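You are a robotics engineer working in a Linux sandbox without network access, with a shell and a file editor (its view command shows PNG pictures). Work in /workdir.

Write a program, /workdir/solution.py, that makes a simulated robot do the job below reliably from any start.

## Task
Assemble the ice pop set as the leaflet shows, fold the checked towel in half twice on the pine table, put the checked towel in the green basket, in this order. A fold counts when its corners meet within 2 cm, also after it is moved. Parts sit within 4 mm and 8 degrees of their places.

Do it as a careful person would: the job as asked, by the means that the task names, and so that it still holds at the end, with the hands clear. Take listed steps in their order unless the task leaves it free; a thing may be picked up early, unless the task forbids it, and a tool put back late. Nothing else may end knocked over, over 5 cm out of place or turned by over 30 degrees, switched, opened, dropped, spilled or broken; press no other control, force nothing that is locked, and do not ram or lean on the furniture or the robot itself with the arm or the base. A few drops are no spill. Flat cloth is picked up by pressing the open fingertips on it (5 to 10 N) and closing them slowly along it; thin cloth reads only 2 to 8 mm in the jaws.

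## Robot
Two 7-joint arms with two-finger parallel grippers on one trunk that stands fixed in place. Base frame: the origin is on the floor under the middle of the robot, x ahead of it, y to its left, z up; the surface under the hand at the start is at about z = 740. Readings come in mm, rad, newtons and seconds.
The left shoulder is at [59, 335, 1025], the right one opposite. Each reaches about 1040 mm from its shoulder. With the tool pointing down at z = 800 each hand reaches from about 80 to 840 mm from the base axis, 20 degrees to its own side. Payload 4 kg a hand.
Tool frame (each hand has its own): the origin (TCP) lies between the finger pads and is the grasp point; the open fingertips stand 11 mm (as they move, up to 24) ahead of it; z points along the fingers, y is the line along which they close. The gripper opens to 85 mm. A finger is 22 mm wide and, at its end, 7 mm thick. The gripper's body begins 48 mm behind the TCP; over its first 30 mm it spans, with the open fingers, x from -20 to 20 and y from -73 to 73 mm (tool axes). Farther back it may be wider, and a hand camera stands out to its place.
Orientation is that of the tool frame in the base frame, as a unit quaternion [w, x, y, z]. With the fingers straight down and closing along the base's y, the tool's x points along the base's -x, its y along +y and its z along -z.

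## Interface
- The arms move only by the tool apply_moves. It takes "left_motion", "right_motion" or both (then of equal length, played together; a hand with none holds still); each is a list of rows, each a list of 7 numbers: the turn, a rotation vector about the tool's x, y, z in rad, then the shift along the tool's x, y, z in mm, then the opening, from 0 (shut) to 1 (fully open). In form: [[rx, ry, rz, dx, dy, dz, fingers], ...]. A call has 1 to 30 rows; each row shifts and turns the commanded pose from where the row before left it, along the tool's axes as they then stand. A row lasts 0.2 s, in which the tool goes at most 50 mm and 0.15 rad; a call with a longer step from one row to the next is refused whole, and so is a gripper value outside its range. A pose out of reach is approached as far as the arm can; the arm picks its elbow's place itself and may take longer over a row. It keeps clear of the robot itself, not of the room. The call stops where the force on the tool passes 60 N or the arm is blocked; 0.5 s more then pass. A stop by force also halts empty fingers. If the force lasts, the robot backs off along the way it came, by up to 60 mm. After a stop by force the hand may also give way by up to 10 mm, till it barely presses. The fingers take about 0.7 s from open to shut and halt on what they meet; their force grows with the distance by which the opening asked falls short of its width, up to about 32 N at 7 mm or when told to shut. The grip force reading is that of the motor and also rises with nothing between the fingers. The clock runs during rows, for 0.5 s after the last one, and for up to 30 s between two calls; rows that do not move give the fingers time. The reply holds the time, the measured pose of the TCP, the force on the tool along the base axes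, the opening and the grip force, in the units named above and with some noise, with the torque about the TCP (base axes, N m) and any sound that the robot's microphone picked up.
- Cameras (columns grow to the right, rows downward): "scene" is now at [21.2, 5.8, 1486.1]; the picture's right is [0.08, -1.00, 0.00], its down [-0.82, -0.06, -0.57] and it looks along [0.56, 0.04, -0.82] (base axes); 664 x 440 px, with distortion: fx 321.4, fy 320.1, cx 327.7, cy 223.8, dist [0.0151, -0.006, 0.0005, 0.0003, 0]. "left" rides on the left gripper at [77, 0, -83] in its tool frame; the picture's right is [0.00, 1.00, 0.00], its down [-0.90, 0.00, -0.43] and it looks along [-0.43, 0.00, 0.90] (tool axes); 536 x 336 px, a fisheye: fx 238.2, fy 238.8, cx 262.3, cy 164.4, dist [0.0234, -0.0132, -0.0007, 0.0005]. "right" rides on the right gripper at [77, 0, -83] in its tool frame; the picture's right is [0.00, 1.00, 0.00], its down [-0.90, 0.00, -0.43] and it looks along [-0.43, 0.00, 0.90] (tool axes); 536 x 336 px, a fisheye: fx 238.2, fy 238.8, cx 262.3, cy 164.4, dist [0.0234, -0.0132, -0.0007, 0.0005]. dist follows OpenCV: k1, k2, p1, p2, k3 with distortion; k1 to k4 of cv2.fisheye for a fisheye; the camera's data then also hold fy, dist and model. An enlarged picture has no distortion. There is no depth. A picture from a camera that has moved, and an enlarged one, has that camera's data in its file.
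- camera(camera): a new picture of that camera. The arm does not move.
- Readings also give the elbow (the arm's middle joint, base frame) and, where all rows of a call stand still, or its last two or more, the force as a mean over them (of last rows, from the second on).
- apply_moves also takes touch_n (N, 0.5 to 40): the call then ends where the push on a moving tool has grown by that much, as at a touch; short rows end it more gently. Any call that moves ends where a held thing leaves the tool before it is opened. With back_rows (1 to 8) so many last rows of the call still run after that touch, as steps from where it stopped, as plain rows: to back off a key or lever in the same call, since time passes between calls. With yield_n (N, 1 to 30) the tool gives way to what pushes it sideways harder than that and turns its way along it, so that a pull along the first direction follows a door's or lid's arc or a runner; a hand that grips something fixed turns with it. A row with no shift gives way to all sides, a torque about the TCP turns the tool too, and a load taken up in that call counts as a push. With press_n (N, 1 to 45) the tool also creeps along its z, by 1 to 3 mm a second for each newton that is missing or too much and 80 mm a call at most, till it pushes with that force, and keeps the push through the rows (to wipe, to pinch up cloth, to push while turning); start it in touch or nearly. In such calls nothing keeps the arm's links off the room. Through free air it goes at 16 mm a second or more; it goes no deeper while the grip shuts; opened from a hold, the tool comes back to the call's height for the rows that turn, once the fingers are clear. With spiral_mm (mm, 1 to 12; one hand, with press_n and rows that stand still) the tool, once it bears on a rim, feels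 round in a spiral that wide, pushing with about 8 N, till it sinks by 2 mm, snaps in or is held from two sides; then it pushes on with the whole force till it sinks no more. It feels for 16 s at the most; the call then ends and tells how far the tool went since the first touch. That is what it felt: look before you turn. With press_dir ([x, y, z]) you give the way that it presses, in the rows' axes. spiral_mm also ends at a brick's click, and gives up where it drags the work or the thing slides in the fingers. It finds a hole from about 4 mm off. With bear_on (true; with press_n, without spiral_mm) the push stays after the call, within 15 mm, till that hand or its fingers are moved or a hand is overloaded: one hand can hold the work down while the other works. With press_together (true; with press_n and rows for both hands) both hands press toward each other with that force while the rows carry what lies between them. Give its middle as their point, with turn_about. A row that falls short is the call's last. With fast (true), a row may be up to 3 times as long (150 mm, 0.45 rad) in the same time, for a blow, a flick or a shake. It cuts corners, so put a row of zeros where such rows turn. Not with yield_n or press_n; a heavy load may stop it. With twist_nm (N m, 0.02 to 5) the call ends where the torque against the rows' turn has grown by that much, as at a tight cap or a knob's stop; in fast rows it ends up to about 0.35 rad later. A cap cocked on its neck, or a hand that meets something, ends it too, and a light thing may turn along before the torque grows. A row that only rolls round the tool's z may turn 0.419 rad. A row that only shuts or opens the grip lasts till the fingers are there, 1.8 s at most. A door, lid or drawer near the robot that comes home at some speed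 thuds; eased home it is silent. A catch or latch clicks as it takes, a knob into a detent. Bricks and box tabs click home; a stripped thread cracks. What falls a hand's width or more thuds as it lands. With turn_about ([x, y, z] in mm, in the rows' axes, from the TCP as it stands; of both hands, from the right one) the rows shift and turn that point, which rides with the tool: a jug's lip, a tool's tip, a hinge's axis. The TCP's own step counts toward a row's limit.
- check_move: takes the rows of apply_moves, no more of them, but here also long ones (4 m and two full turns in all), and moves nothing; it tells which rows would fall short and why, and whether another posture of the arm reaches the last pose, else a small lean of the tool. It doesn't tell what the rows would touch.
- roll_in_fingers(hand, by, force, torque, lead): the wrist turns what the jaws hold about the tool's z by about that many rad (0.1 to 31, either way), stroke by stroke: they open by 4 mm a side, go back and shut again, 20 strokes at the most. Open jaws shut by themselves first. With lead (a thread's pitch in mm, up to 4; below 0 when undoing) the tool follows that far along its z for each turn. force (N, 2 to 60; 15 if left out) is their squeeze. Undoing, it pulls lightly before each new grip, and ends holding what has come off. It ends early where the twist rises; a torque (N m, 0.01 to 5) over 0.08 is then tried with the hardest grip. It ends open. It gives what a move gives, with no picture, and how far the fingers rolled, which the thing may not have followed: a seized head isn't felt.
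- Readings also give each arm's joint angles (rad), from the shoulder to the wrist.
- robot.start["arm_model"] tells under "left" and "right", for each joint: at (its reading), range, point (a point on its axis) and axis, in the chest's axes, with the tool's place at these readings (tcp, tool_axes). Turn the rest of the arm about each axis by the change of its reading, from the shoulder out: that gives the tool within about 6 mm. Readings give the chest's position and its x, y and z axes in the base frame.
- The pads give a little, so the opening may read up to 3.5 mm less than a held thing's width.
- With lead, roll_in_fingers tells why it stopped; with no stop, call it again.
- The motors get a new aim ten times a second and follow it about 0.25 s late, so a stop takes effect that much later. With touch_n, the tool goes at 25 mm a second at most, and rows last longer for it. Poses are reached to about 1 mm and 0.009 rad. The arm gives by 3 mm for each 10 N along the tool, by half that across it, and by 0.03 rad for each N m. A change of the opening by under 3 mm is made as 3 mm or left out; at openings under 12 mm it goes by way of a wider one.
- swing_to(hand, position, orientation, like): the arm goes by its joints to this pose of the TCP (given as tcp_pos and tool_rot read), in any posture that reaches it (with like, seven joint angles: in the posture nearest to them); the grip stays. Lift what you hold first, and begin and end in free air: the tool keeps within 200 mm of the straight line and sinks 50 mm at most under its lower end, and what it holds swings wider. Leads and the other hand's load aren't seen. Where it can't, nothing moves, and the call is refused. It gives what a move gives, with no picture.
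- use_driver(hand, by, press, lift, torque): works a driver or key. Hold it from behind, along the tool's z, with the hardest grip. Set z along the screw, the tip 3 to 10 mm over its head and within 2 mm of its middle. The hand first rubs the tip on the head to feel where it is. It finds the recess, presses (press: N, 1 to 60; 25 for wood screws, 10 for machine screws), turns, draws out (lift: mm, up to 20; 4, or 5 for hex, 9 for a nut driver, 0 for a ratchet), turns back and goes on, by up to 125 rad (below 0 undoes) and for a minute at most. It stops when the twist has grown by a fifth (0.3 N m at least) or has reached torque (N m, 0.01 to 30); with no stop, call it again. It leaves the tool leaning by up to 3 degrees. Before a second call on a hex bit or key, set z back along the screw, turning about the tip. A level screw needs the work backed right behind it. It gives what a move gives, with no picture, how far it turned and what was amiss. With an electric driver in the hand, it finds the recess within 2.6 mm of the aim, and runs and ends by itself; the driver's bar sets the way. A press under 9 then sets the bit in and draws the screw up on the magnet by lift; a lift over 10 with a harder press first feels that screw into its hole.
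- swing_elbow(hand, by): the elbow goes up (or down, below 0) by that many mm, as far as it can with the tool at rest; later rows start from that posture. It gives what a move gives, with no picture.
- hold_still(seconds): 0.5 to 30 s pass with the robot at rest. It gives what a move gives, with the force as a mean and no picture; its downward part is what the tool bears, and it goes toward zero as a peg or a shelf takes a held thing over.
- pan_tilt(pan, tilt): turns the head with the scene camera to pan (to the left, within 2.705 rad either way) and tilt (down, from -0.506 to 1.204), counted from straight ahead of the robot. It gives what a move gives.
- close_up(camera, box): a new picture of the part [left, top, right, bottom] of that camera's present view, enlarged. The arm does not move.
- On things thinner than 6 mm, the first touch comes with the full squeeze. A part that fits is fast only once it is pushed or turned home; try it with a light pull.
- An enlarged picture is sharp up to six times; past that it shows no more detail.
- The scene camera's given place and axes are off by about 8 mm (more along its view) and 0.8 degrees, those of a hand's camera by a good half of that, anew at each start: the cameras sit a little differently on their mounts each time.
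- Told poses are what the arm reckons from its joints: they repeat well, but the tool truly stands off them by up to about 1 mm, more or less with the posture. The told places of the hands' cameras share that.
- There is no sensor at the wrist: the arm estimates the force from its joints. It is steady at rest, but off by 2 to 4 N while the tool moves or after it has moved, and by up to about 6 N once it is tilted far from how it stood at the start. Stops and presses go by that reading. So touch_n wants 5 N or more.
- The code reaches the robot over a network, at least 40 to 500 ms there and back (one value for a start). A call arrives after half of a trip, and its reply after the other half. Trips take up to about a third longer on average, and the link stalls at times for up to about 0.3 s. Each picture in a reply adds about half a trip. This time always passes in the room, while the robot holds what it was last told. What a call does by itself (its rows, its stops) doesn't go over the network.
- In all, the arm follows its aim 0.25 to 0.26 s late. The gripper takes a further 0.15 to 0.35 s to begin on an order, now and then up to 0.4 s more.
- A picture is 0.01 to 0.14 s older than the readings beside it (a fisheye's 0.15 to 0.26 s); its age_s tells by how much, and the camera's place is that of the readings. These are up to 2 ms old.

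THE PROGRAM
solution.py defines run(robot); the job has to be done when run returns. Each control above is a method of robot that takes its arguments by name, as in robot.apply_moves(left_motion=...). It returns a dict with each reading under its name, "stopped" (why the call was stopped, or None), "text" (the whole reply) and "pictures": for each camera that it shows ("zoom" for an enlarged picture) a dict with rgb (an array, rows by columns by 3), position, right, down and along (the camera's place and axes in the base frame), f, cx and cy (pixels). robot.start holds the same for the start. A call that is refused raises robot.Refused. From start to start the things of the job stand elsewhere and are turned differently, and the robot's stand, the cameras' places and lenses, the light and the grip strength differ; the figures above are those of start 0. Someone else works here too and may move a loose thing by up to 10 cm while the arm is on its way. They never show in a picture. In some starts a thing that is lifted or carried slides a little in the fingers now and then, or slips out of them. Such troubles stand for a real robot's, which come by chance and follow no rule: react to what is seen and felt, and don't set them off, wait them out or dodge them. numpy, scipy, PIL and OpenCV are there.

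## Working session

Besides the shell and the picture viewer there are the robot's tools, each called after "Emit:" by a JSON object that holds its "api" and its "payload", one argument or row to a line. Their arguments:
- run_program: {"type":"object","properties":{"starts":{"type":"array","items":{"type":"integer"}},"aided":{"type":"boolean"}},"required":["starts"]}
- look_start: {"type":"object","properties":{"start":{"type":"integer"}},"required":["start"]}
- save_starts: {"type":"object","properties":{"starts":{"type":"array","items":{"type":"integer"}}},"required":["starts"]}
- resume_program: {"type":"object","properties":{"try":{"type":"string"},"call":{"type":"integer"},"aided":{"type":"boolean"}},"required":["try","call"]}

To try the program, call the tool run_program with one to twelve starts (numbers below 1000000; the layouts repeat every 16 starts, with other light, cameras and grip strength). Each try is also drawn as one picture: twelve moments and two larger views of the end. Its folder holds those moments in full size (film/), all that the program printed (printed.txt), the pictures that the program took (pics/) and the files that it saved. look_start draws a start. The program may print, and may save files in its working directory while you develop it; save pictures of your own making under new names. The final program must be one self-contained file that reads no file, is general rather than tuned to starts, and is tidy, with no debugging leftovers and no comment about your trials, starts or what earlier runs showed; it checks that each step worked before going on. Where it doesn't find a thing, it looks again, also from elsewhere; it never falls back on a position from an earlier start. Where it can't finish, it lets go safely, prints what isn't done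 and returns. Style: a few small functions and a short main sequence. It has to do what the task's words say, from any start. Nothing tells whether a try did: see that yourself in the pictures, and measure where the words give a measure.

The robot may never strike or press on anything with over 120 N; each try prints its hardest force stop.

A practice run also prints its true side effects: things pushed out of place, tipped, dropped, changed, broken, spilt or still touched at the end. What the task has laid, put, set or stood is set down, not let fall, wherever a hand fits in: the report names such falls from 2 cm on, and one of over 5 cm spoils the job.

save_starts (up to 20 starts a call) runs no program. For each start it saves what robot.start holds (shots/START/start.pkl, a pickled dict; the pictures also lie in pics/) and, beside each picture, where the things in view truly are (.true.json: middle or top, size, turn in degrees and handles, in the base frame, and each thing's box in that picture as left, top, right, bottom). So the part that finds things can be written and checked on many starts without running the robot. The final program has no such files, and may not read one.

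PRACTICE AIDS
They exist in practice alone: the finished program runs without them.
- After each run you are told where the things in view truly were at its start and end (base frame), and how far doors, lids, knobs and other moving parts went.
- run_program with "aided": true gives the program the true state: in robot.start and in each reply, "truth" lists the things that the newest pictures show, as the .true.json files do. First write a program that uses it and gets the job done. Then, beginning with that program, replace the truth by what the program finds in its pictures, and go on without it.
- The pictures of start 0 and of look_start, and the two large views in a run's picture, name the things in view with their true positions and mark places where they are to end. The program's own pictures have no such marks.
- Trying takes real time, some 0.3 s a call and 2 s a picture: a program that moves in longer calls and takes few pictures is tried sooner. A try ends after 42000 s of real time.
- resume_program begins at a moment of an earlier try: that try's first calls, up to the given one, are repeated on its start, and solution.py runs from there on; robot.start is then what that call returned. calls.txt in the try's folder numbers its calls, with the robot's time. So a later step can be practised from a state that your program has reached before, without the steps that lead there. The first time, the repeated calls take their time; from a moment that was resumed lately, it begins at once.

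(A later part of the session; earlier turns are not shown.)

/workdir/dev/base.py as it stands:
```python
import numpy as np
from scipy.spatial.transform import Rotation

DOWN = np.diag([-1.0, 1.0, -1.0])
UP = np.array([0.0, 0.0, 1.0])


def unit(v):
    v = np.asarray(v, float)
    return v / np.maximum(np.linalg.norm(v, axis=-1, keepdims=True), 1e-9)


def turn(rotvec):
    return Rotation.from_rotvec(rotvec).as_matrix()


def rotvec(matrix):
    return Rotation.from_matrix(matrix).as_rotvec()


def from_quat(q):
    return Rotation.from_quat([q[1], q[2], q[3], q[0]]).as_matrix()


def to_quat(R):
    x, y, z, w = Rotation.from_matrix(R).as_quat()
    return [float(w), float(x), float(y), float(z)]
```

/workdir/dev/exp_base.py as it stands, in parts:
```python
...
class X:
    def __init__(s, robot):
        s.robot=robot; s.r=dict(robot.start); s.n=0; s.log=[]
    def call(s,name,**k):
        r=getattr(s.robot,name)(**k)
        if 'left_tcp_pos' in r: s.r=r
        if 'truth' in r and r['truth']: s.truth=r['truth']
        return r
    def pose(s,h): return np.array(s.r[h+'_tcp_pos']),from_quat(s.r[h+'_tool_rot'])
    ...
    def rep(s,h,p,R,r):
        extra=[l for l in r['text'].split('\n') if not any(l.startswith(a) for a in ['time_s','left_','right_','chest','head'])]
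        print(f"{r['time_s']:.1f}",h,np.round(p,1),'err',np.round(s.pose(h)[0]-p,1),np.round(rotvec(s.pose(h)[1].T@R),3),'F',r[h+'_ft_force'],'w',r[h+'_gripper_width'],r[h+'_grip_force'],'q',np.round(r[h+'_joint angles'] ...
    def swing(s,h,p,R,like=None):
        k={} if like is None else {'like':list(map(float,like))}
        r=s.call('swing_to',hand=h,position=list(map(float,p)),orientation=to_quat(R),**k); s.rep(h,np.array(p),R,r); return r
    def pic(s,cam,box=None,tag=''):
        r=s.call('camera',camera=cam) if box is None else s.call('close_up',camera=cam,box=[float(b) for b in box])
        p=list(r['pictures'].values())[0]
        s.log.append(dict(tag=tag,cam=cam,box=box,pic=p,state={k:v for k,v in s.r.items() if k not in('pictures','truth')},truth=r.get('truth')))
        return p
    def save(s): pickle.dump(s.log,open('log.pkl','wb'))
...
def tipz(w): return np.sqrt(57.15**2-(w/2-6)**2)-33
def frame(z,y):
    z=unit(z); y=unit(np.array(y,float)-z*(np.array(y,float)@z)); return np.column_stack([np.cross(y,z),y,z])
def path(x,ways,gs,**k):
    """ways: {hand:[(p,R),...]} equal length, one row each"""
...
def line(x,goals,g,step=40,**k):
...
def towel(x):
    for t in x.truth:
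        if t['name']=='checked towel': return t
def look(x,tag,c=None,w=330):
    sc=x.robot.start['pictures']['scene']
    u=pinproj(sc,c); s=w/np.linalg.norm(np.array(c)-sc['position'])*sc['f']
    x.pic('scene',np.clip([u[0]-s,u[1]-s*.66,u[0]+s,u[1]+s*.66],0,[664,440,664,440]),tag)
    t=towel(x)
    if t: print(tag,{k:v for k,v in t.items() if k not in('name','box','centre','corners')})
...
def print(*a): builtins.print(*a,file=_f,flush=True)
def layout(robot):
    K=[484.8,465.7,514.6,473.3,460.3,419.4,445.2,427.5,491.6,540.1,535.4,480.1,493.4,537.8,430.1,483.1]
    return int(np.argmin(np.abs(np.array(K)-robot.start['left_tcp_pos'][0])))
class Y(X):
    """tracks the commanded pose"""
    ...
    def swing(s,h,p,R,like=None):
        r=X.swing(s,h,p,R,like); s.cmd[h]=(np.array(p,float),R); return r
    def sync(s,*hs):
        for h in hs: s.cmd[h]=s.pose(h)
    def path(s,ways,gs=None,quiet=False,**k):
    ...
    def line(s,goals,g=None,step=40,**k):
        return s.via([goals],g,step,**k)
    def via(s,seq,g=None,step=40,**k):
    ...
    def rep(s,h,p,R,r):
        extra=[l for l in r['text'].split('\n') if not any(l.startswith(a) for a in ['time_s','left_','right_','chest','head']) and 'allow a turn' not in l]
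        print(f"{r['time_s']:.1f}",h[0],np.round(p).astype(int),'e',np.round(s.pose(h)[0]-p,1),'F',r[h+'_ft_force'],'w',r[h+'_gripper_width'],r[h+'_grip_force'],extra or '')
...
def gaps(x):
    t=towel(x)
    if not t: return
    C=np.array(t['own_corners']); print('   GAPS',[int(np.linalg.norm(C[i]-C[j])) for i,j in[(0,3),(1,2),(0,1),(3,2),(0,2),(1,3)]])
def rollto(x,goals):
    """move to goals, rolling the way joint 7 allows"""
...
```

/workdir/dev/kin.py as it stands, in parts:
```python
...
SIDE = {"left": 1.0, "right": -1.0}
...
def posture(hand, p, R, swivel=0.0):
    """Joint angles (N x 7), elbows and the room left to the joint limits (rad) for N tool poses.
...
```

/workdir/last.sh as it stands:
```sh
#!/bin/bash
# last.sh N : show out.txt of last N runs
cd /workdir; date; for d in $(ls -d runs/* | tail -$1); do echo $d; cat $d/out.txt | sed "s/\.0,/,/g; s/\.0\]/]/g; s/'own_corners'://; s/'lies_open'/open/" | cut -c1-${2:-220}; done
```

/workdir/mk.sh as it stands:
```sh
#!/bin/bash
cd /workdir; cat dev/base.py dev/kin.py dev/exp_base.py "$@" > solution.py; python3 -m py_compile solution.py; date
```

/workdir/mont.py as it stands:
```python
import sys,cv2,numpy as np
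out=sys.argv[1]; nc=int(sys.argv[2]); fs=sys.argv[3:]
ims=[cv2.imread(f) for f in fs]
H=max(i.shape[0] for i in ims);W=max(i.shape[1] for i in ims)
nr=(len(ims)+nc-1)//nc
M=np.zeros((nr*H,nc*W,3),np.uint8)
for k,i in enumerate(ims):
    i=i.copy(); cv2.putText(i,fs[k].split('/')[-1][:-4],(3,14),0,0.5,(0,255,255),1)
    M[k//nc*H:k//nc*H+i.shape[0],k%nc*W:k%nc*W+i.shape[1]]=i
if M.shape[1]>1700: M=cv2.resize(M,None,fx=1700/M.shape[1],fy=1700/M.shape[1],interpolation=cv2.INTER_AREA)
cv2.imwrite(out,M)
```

View /workdir/pics/a.png

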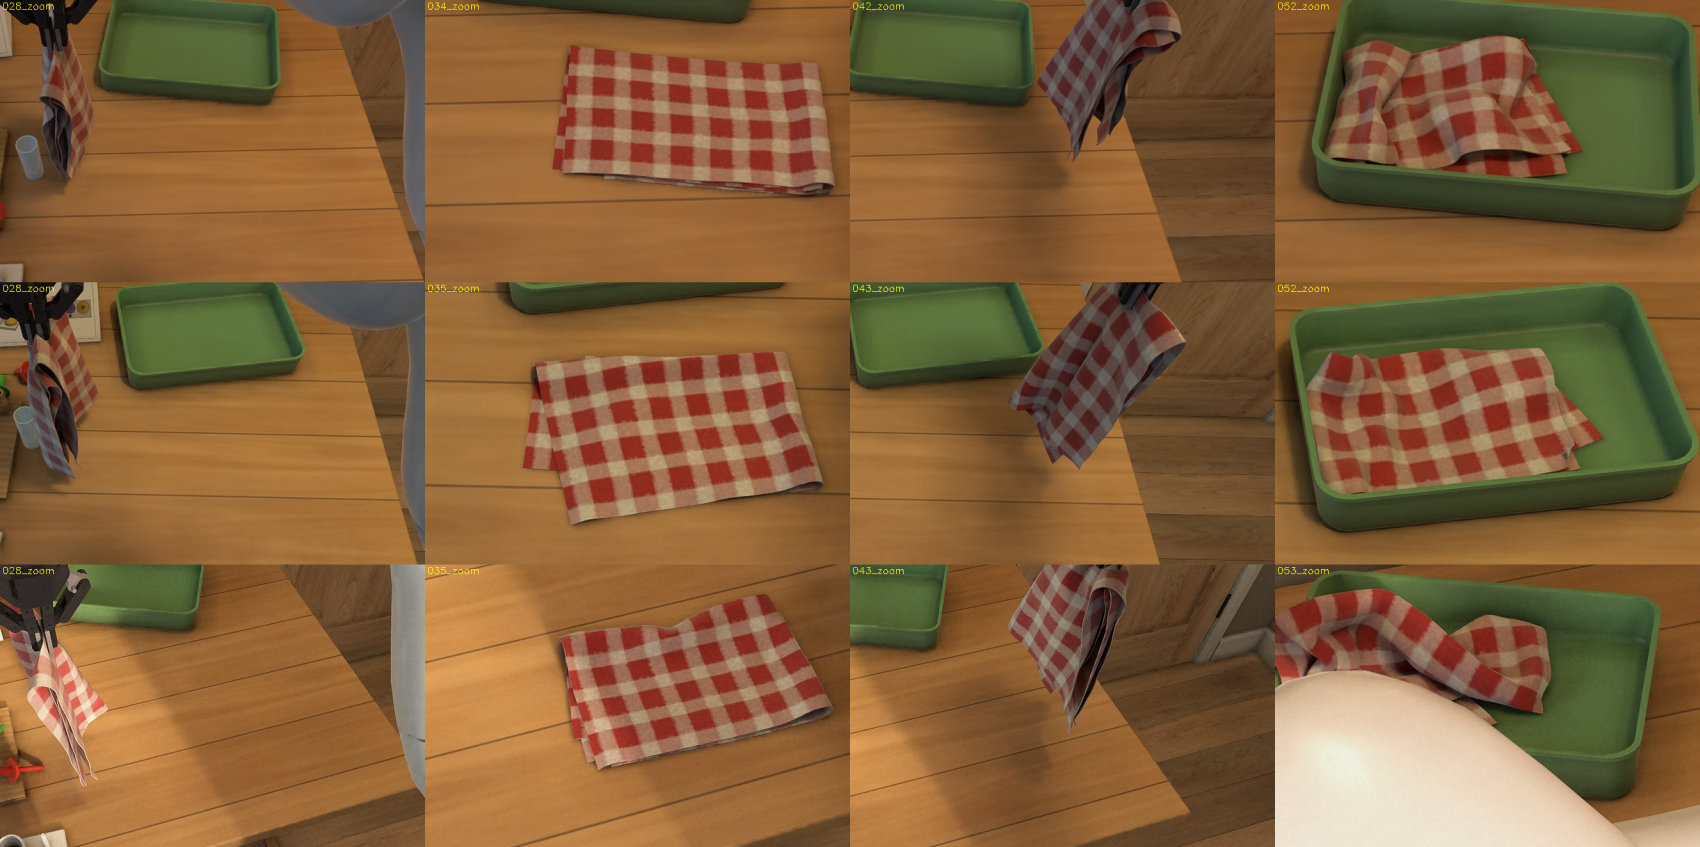

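```bash
cd /workdir
cat runs/006_start6/calls.txt | tr '\n' ';' | cut -c1-500
cat >> dev/exp_base.py <<'E'
def poses(G,u,end,s,z,a=0):
    out={}
    for h,(P,R) in G.items():
        Rt=turn(np.cross(UP,u)*np.radians(a))@R
        out[h]=(P+end+u*s+UP*z-Rt[:,2]*24,Rt)
    return out
def release(x,G,w=.35):
    x.path({h:[x.cmd[h]]*2 for h in G},[w,w],quiet=True)
    x.via([{h:(x.cmd[h][0]-x.cmd[h][1][:,2]*50,x.cmd[h][1]) for h in G},{h:(x.cmd[h][0]-x.cmd[h][1][:,2]*50+UP*100,G[h][1]) for h in G}],step=30,quiet=True)
def pinch2(x,G,w,F=7,n=5):
    x.line({h:(P-R[:,2]*tipz(w)+UP*(8+11*abs(R[2,0])),R) for h,(P,R) in G.items()},w/85,quiet=True)
    x.call('apply_moves',**{h+'_motion':[[0,0,0,0,0,0,w/85]]*6 for h in G},press_n=F)
    for h,(P,R) in G.items(): x.rep(h,P,R,x.r)
    r=x.call('apply_moves',**{h+'_motion':[[0,0,0,0,0,0,float(g)] for g in np.linspace(w/85,0,n)[1:]]+[[0]*7]*2 for h in G},press_n=F)
    for h,(P,R) in G.items():
        x.rep(h,P,R,r); x.g[h]=0.; x.cmd[h]=(x.pose(h)[0]-UP*2,R)
E
cat > dev/e5.py <<'E'
def fold2(x,V):
    C=np.array(towel(x)['own_corners']);C[:,2]=742
    v=unit(C[1]+C[2]-C[0]-C[3]); u=np.cross(UP,v)
    M=C.mean(0)+v*V['off']
    G={'left':(M+u*V['ins'][0],turn(v*np.radians(V['t'][0]))@frame(-UP,-v)),'right':(M+u*V['ins'][1],turn(v*np.radians(-V['t'][1]))@frame(-UP,v))}
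    print(G['left'][1][:,2],G['left'][1][:,0])
    rollto(x,{'right':(G['right'][0]+UP*150,G['right'][1])})
    rollto(x,{'left':(G['left'][0]+UP*150-u*30,G['left'][1])})
    pinch2(x,G,V['w2'])
    look(x,'pinched',M,200)
    d=-v; e=d*150
    x.via([poses(G,d,e,-150,265),poses(G,d,e,-280,262)],step=30)
    look(x,'hang2',M+UP*100); gaps(x)
    x.via([poses(G,d,e,-265,248),poses(G,d,e,-200,215),poses(G,d,e,-35,28,0),poses(G,d,e,0,16,0)],step=25)
    release(x,G)
    rollto(x,{'left':(np.array([400,300,1000.]),x.cmd['left'][1]),'right':(x.cmd['right'][0]+v*300,x.cmd['right'][1])})
    look(x,'fold2',M,220); gaps(x)
def run(robot):
    x=Y(robot)
    V=dict(w2=58,off=0,ins=(18,140),t=(15,8))
    print(V)
    fold2(x,V)
    x.save()
E
python3 - <<'E'
s=open('/workdir/dev/exp_base.py').read()
s=s.replace("sc=x.robot.start['pictures']['scene']","sc=x.robot.start['pictures'].get('scene') or x.__dict__.get('sc') or x.__dict__.setdefault('sc',x.pic('scene'))")
s=s.replace("s.robot=robot; s.r=dict(robot.start); s.n=0; s.log=[]","s.robot=robot; s.r=dict(robot.start); s.n=0; s.log=[]\n        if 'left_tcp_pos' not in s.r: s.r=robot.hold_still(seconds=0.5)")
open('/workdir/dev/exp_base.py','w').write(s)
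E
./mk.sh dev/e5.py
```

```text
1 6.6 s apply_moves;2 8.4 s apply_moves;3 10.2 s apply_moves;4 11.8 s apply_moves;5 13.5 s apply_moves;6 17.3 s apply_moves;7 21.1 s apply_moves;8 24.2 s apply_moves;9 24.3 s close_up;10 27.9 s apply_moves;11 29.6 s apply_moves;12 31.6 s apply_moves;13 34.6 s apply_moves;14 34.7 s close_up;15 37.8 s apply_moves;16 39.2 s apply_moves;17 41.3 s apply_moves;18 45.7 s apply_moves;19 50.0 s apply_moves;20 50.1 s close_up;21 54.9 s apply_moves;22 56.5 s apply_moves;23 58.7 s apply_moves;24 60.0 s appl
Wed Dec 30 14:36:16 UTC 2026
```

Emit:
{"api": "resume_program", "payload": {
  "try": "runs/006_start6",
  "call": 14,
  "aided": true
}}

```text
start 6: the program ran to its end; ended at 65 s after 14 calls; force stops 0; side effects: none; picture: runs/007_start6/film.png
truly, at the start (base frame, mm): ice pop rack middle [307.0, 282.0, 765.0], turned -89.0 degrees; ice pop mold middle [660.0, 431.0, 780.0], turned 47.0 degrees; red pop stick middle [400.0, 205.0, 784.0], turned 105.0 degrees; ice pop mold middle [637.0, 369.0, 780.0], turned 91.0 degrees; orange pop stick middle [541.0, 379.0, 769.0], turned -38.0 degrees; ice pop mold middle [423.0, 451.0, 790.0], turned 40.0 degrees; green pop stick middle [640.0, 244.0, 784.0], turned 37.0 degrees; ice pop mold middle [505.0, 160.0, 780.0], turned -37.0 degrees; purple pop stick middle [534.0, 296.0, 769.0], turned 155.0 degrees; small yellow funnel middle [441.0, 347.0, 776.0], turned 0.0 degrees; checked towel middle [437.0, -145.0, 741.0], its own corners [[284.0, 102.0, 741.0], [281.0, -388.0, 744.0], [588.0, -395.0, 741.0], [599.0, 98.0, 741.0]], 98% lying open; pine table top [660.0, 505.0, 740.0], turned 90.0 degrees; towel basket top [767.0, -122.0, 744.0], turned -98.0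 degrees; drying board middle [498.0, 332.0, 771.0], turned -90.0 degrees; green basket middle [767.0, -122.0, 765.0], turned -98.0 degrees; white clothespin middle [430.0, 545.0, 748.0], turned -87.0 degrees
truly, at the end (base frame, mm): ice pop rack middle [307.0, 282.0, 765.0], turned -89.0 degrees; ice pop mold middle [660.0, 431.0, 780.0], turned 47.0 degrees; red pop stick middle [400.0, 205.0, 784.0], turned 105.0 degrees; ice pop mold middle [637.0, 369.0, 780.0], turned 91.0 degrees; orange pop stick middle [541.0, 379.0, 769.0], turned -38.0 degrees; ice pop mold middle [423.0, 451.0, 790.0], turned 40.0 degrees; green pop stick middle [640.0, 244.0, 784.0], turned 37.0 degrees; ice pop mold middle [505.0, 160.0, 780.0], turned -37.0 degrees; purple pop stick middle [534.0, 296.0, 769.0], turned 155.0 degrees; small yellow funnel middle [441.0, 347.0, 776.0], turned 0.0 degrees; checked towel middle [524.0, -179.0, 770.0], its own corners [[476.0, -109.0, 742.0], [455.0, -197.0, 743.0], [458.0, -212.0, 741.0], [477.0, -110.0, 741.0]], 13% lying open; towel basket top [767.0, -122.0, 744.0], turned -98.0 degrees; drying board middle [498.0, 332.0, 771.0], turned -90.0 degrees; green clothespin middle [370.0, 545.0, 748.0], turned -95.0 degrees; white clothespin middle [430.0, 545.0, 748.0], turned -87.0 degrees; red clothespin middle [310.0, 545.0, 748.0], turned -84.0 degrees
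```

```bash
cd /workdir; ./last.sh 1 300; d=$(ls -d runs/* | tail -1); python3 mont.py pics/a.png 3 $(ls $d/pics/*zoom.png | tail -3)
```

```text
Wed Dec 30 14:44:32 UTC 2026
runs/007_start6
{'w2': 58, 'off': 0, 'ins': (18, 140), 't': (15, 8)}
[ 0.25879333 -0.00364865 -0.96592583] [-0.96582984  0.01361694 -0.25881905]
46.4 l [ 453 -141  742] e [-0.9 -1.7 21.5] F [-0.2, 0.5, 6.8] w 58.9 2.8 
46.4 r [ 575 -142  742] e [ 3.6 -0.5 18.3] F [0.8, -1.3, 6.3] w 58.9 1.2 
55.0 l [ 453 -141  742] e [-1.1 -1.9 25.8] F [-0.2, 0.4, 7] w 6.8 5.9 
55.0 r [ 575 -142  742] e [ 4.2  0.8 23.4] F [0.5, 1.2, 7.3] w 1.9 38.1 
pinched {'top_z': 766,  [[441, 87, 743], [424, -356, 746], [427, -367, 741], [442, 85, 741]], open: 0.46}
57.6 l [ 445 -270 1027] e [  4.7 131.4 -74.2] F [1.4, -0.9, -1.1] w 4.6 37.8 ['left hand out of reach, approached as far as the arm can: row 7 (row 7: the arm would meet the other arm; short by 15.0 mm and 0.0 rad)']
57.6 r [ 577 -272 1028] e [  0.1 129.4 -59.6] F [-0.2, 0.5, -0.4] w 1.9 37.3 ['left hand out of reach, approached as far as the arm can: row 7 (row 7: the arm would meet the other arm; short by 15.0 mm and 0.0 rad)']
hang2 {'top_z': 964,  [[448, -78, 743], [436, -183, 742], [441, -202, 741], [449, -79, 741]], open: 0.14}
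   GAPS [2, 19, 105, 123, 124, 104]
58.8 l [449  10 781] e [  -0.8 -171.9  182.9] F [2.6, -0.3, -0.2] w 4.6 37.3 ['left hand out of reach, approached as far as the arm can: row 2 (row 2: the arm would meet the other arm; short by 15.0 mm and 0.0 rad)']
58.8 r [581   8 782] e [  -4.  -188.8  201.8] F [-1.7, 0.9, -0.8] w 1.9 37.8 ['left hand out of reach, approached as far as the arm can: row 2 (row 2: the arm would meet the other arm; short by 15.0 mm and 0.0 rad)']
61.4 l [ 436 -162 1112] e [   9.5    0.1 -139. ] F [0.7, -0.1, -2.9] w 29.3 0.1 ['left hand out of reach, approached as far as the arm can: row 1 (row 1: the arm would meet the other arm; short by 15.0 mm and 0.0 rad)']
61.4 r [ 584 -181 1133] e [  -2.4    0.  -124.4] F [0.7, -1.5, 0.6] w 30.0 0.2 ['left hand out of reach, approached as far as the arm can: row 1 (row 1: the arm would meet the other arm; short by 15.0 mm and 0.0 rad)']
fold2 {'top_z': 879,  [[476, -109, 742], [455, -197, 743], [458, -212, 741], [477, -110, 741]], open: 0.13}
   GAPS [1, 15, 90, 103, 104, 89]
```

View /workdir/pics/a.png

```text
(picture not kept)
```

```bash
cd /workdir
cat > dev/e6.py <<'E'
def fold1(x,V):
    C=np.array(towel(x)['own_corners']);C[:,2]=741; mid=C.mean(0)
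    u=unit(C[2]+C[3]-C[0]-C[1]); v=unit(C[1]+C[2]-C[0]-C[3])
    G={'left':((C[0]+C[3])/2+v*16,frame(-UP,u)),'right':((C[1]+C[2])/2-v*16,frame(-UP,-u))}
    if x.r['left_joint angles'][1]<0: x.swing('left',G['left'][0]+UP*200,G['left'][1],[0,0.4,0,1.4,0,1.3,0])
    rollto(x,{h:(P+UP*200,R) for h,(P,R) in G.items()})
    pinch2(x,G,56)
    G={h:(P-v*SIDE[h]*4,R) for h,(P,R) in G.items()}
    s=np.clip(560-mid[0],40,135); e=u*s
    x.via([poses(G,u,e,-s,175),poses(G,u,e,-280,170),poses(G,u,e,-270,160),poses(G,u,e,-190,125),poses(G,u,e,-35,25,15),poses(G,u,e,0,12,15)],step=28)
    release(x,G)
    rollto(x,{'left':(np.array([400,300,1000.]),x.cmd['left'][1]),'right':(x.cmd['right'][0]+v*30,x.cmd['right'][1])})
    look(x,'fold1',mid); gaps(x)
def fold2(x,V):
    C=np.array(towel(x)['own_corners']);C[:,2]=742
    v=unit(C[1]+C[2]-C[0]-C[3]); u=np.cross(UP,v)
    P=C.mean(0)+u*80
    G={'right':(P,frame(-UP,v))}
    rollto(x,{'right':(P+UP*60,G['right'][1])})
    pinch2(x,G,V['w2'],V['F'])
    if V['again']:
        x.path({'right':[x.cmd['right']]},.15,quiet=True)
        x.line({'right':(x.cmd['right'][0]+UP*12,G['right'][1])},quiet=True)
        x.path({'right':[x.cmd['right']]},V['again']/85,quiet=True)
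        pinch2(x,G,V['again'],V['F'])
    x.pic('right',[150,40,380,270],'pinched2')
    d=-v; e=d*110
    x.via([poses(G,d,e,-110,285),poses(G,d,e,-340,275)],step=30)
    look(x,'hang2',P+UP*100); gaps(x)
    x.via([poses(G,d,e,-325,255),poses(G,d,e,-250,215),poses(G,d,e,-35,28,15),poses(G,d,e,0,16,15)],step=25)
    release(x,G)
    x.line({'right':(P+v*250+UP*200,G['right'][1])},quiet=True)
    look(x,'fold2',P,220); gaps(x)
    return v,P
def stow(x,V,v,P):
    T={t['name']:t for t in x.robot.start['truth']}
    B=T['towel basket']; edge=T['pine table']['top'][1]-930
    b=np.array(B['top']); a=np.radians(B['yaw']); d=np.array([np.cos(a),np.sin(a),0]); d*=-np.sign(d[1]); far=np.cross(UP,d)
    C=np.array(towel(x)['own_corners']);C[:,2]=742; u=np.cross(UP,v)
    c=C.mean(0)+u*80
    S=c-v*62; R=frame(-UP,-u); w=70
    rollto(x,{'right':(S+UP*70,R)})
    x.line({'right':(S+UP*(tipz(w)+14),R)},w/85,quiet=True)
    x.call('apply_moves',right_motion=[[0,0,0,0,0,0,w/85]]*6,press_n=4)
    goal=np.array([min(S[0],470),edge+62-V['over'],742]); sh=goal-S
    R2=frame(-UP,[-1,0,0]); p0=x.cmd['right'][0]
    x.line({'right':(p0+sh,R2)},step=20,press_n=4)
    x.sync('right'); x.line({'right':(x.cmd['right'][0]+UP*150,R2)},quiet=True)
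    look(x,'over',goal,200); gaps(x); print('edge',edge)
    way=[(-135,265,0),(-120,235,0),(-60,175,5),(70,35,15),(95,12,20)]
    def wp(s,z,tr,t):
        R=turn(far*np.radians(tr))@turn(d*np.radians(t))@frame(-UP,d)
        if R[:,2]@d>0: R=turn(far*np.radians(-tr))@turn(d*np.radians(t))@frame(-UP,d)
        return b-far*8+d*s+UP*z-R[:,2]*24,R
    ts=[next((t for t in range(0,70,5) if posture('right',*wp(*k,t))[2][0]>0.15),70) for k in way]
    def gp(t):
        z=np.array([np.sin(np.radians(t)),np.cos(np.radians(t)),0]); R=frame(z,-UP)
        return np.array([goal[0],edge-4-11*z[0],744])-z*24,R
    tg=next((t for t in range(min(ts[-1],40),50,5) if posture('right',gp(t)[0]-[0,60,0],gp(t)[1])[2][0]>0.15),45)
    ts=[max(t,min(tg,25)) for t in ts]
    p,R=gp(tg); print('tilts',ts,tg,posture('right',p,R)[0].round(2))
    rollto(x,{'right':(p+[0,-60,160],R)})
    x.via([{'right':(p+[0,-60,-8],R)},{'right':(p+[0,0,-8],R)}],1.0,step=30)
    x.pic('right',[150,40,380,270],'flat')
    x.path({'right':[(p+[0,0,-8+2*k],R) for k in range(1,5)]+[(p,R)]*2},[.7,.45,.25,.1,0,0])
    x.pic('right',[150,40,380,270],'flat2'); gaps(x)
    R1=wp(0,0,0,tg)[1]; R1=turn(UP*np.arctan2(-1*d[0],-d[1]))@R1
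    tip=p+R[:,2]*24
    Rm=R@turn(rotvec(R.T@R1)*.5)
    x.via([{'right':(tip+[0,15,60]-Rm[:,2]*24,Rm)},{'right':(tip+[0,170,300]-R1[:,2]*24,R1)}],step=25)
    look(x,'hang3',goal+[0,170,150]); gaps(x)
    W=[{'right':wp(*k,t)} for k,t in zip(way,ts)]
    x.via([{'right':(W[0]['right'][0]+UP*55,W[0]['right'][1])},W[0]],step=30)
    x.via(W[1:],step=20)
    look(x,'in',b,220); gaps(x)
    p,R=x.cmd['right']
    x.path({'right':[(p,R)]*2},.2,quiet=True)
    x.via([{'right':(p+d*10+UP*15,R)},{'right':(p+d*20+UP*100,R)},{'right':(np.array([550,-500,1000.]),R)}],step=30)
    look(x,'end',b,200); gaps(x)
def run(robot):
    x=Y(robot)
    L=layout(robot)
    V=dict(w2=58,F=7,again=0,over=42)
    V.update({2:{},15:dict(again=50),6:{},11:dict(again=50),1:dict(w2=64),3:dict(w2=64,F=9),4:dict(w2=54,again=56),5:dict(F=5),9:dict(F=10,over=35),10:dict(again=44,over=35)}[L])
    print(V)
    fold1(x,V)
    v,P=fold2(x,V)
    x.save()
    stow(x,V,v,P)
    x.save()
E
./mk.sh dev/e6.py
```

```text
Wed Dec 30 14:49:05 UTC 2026
```

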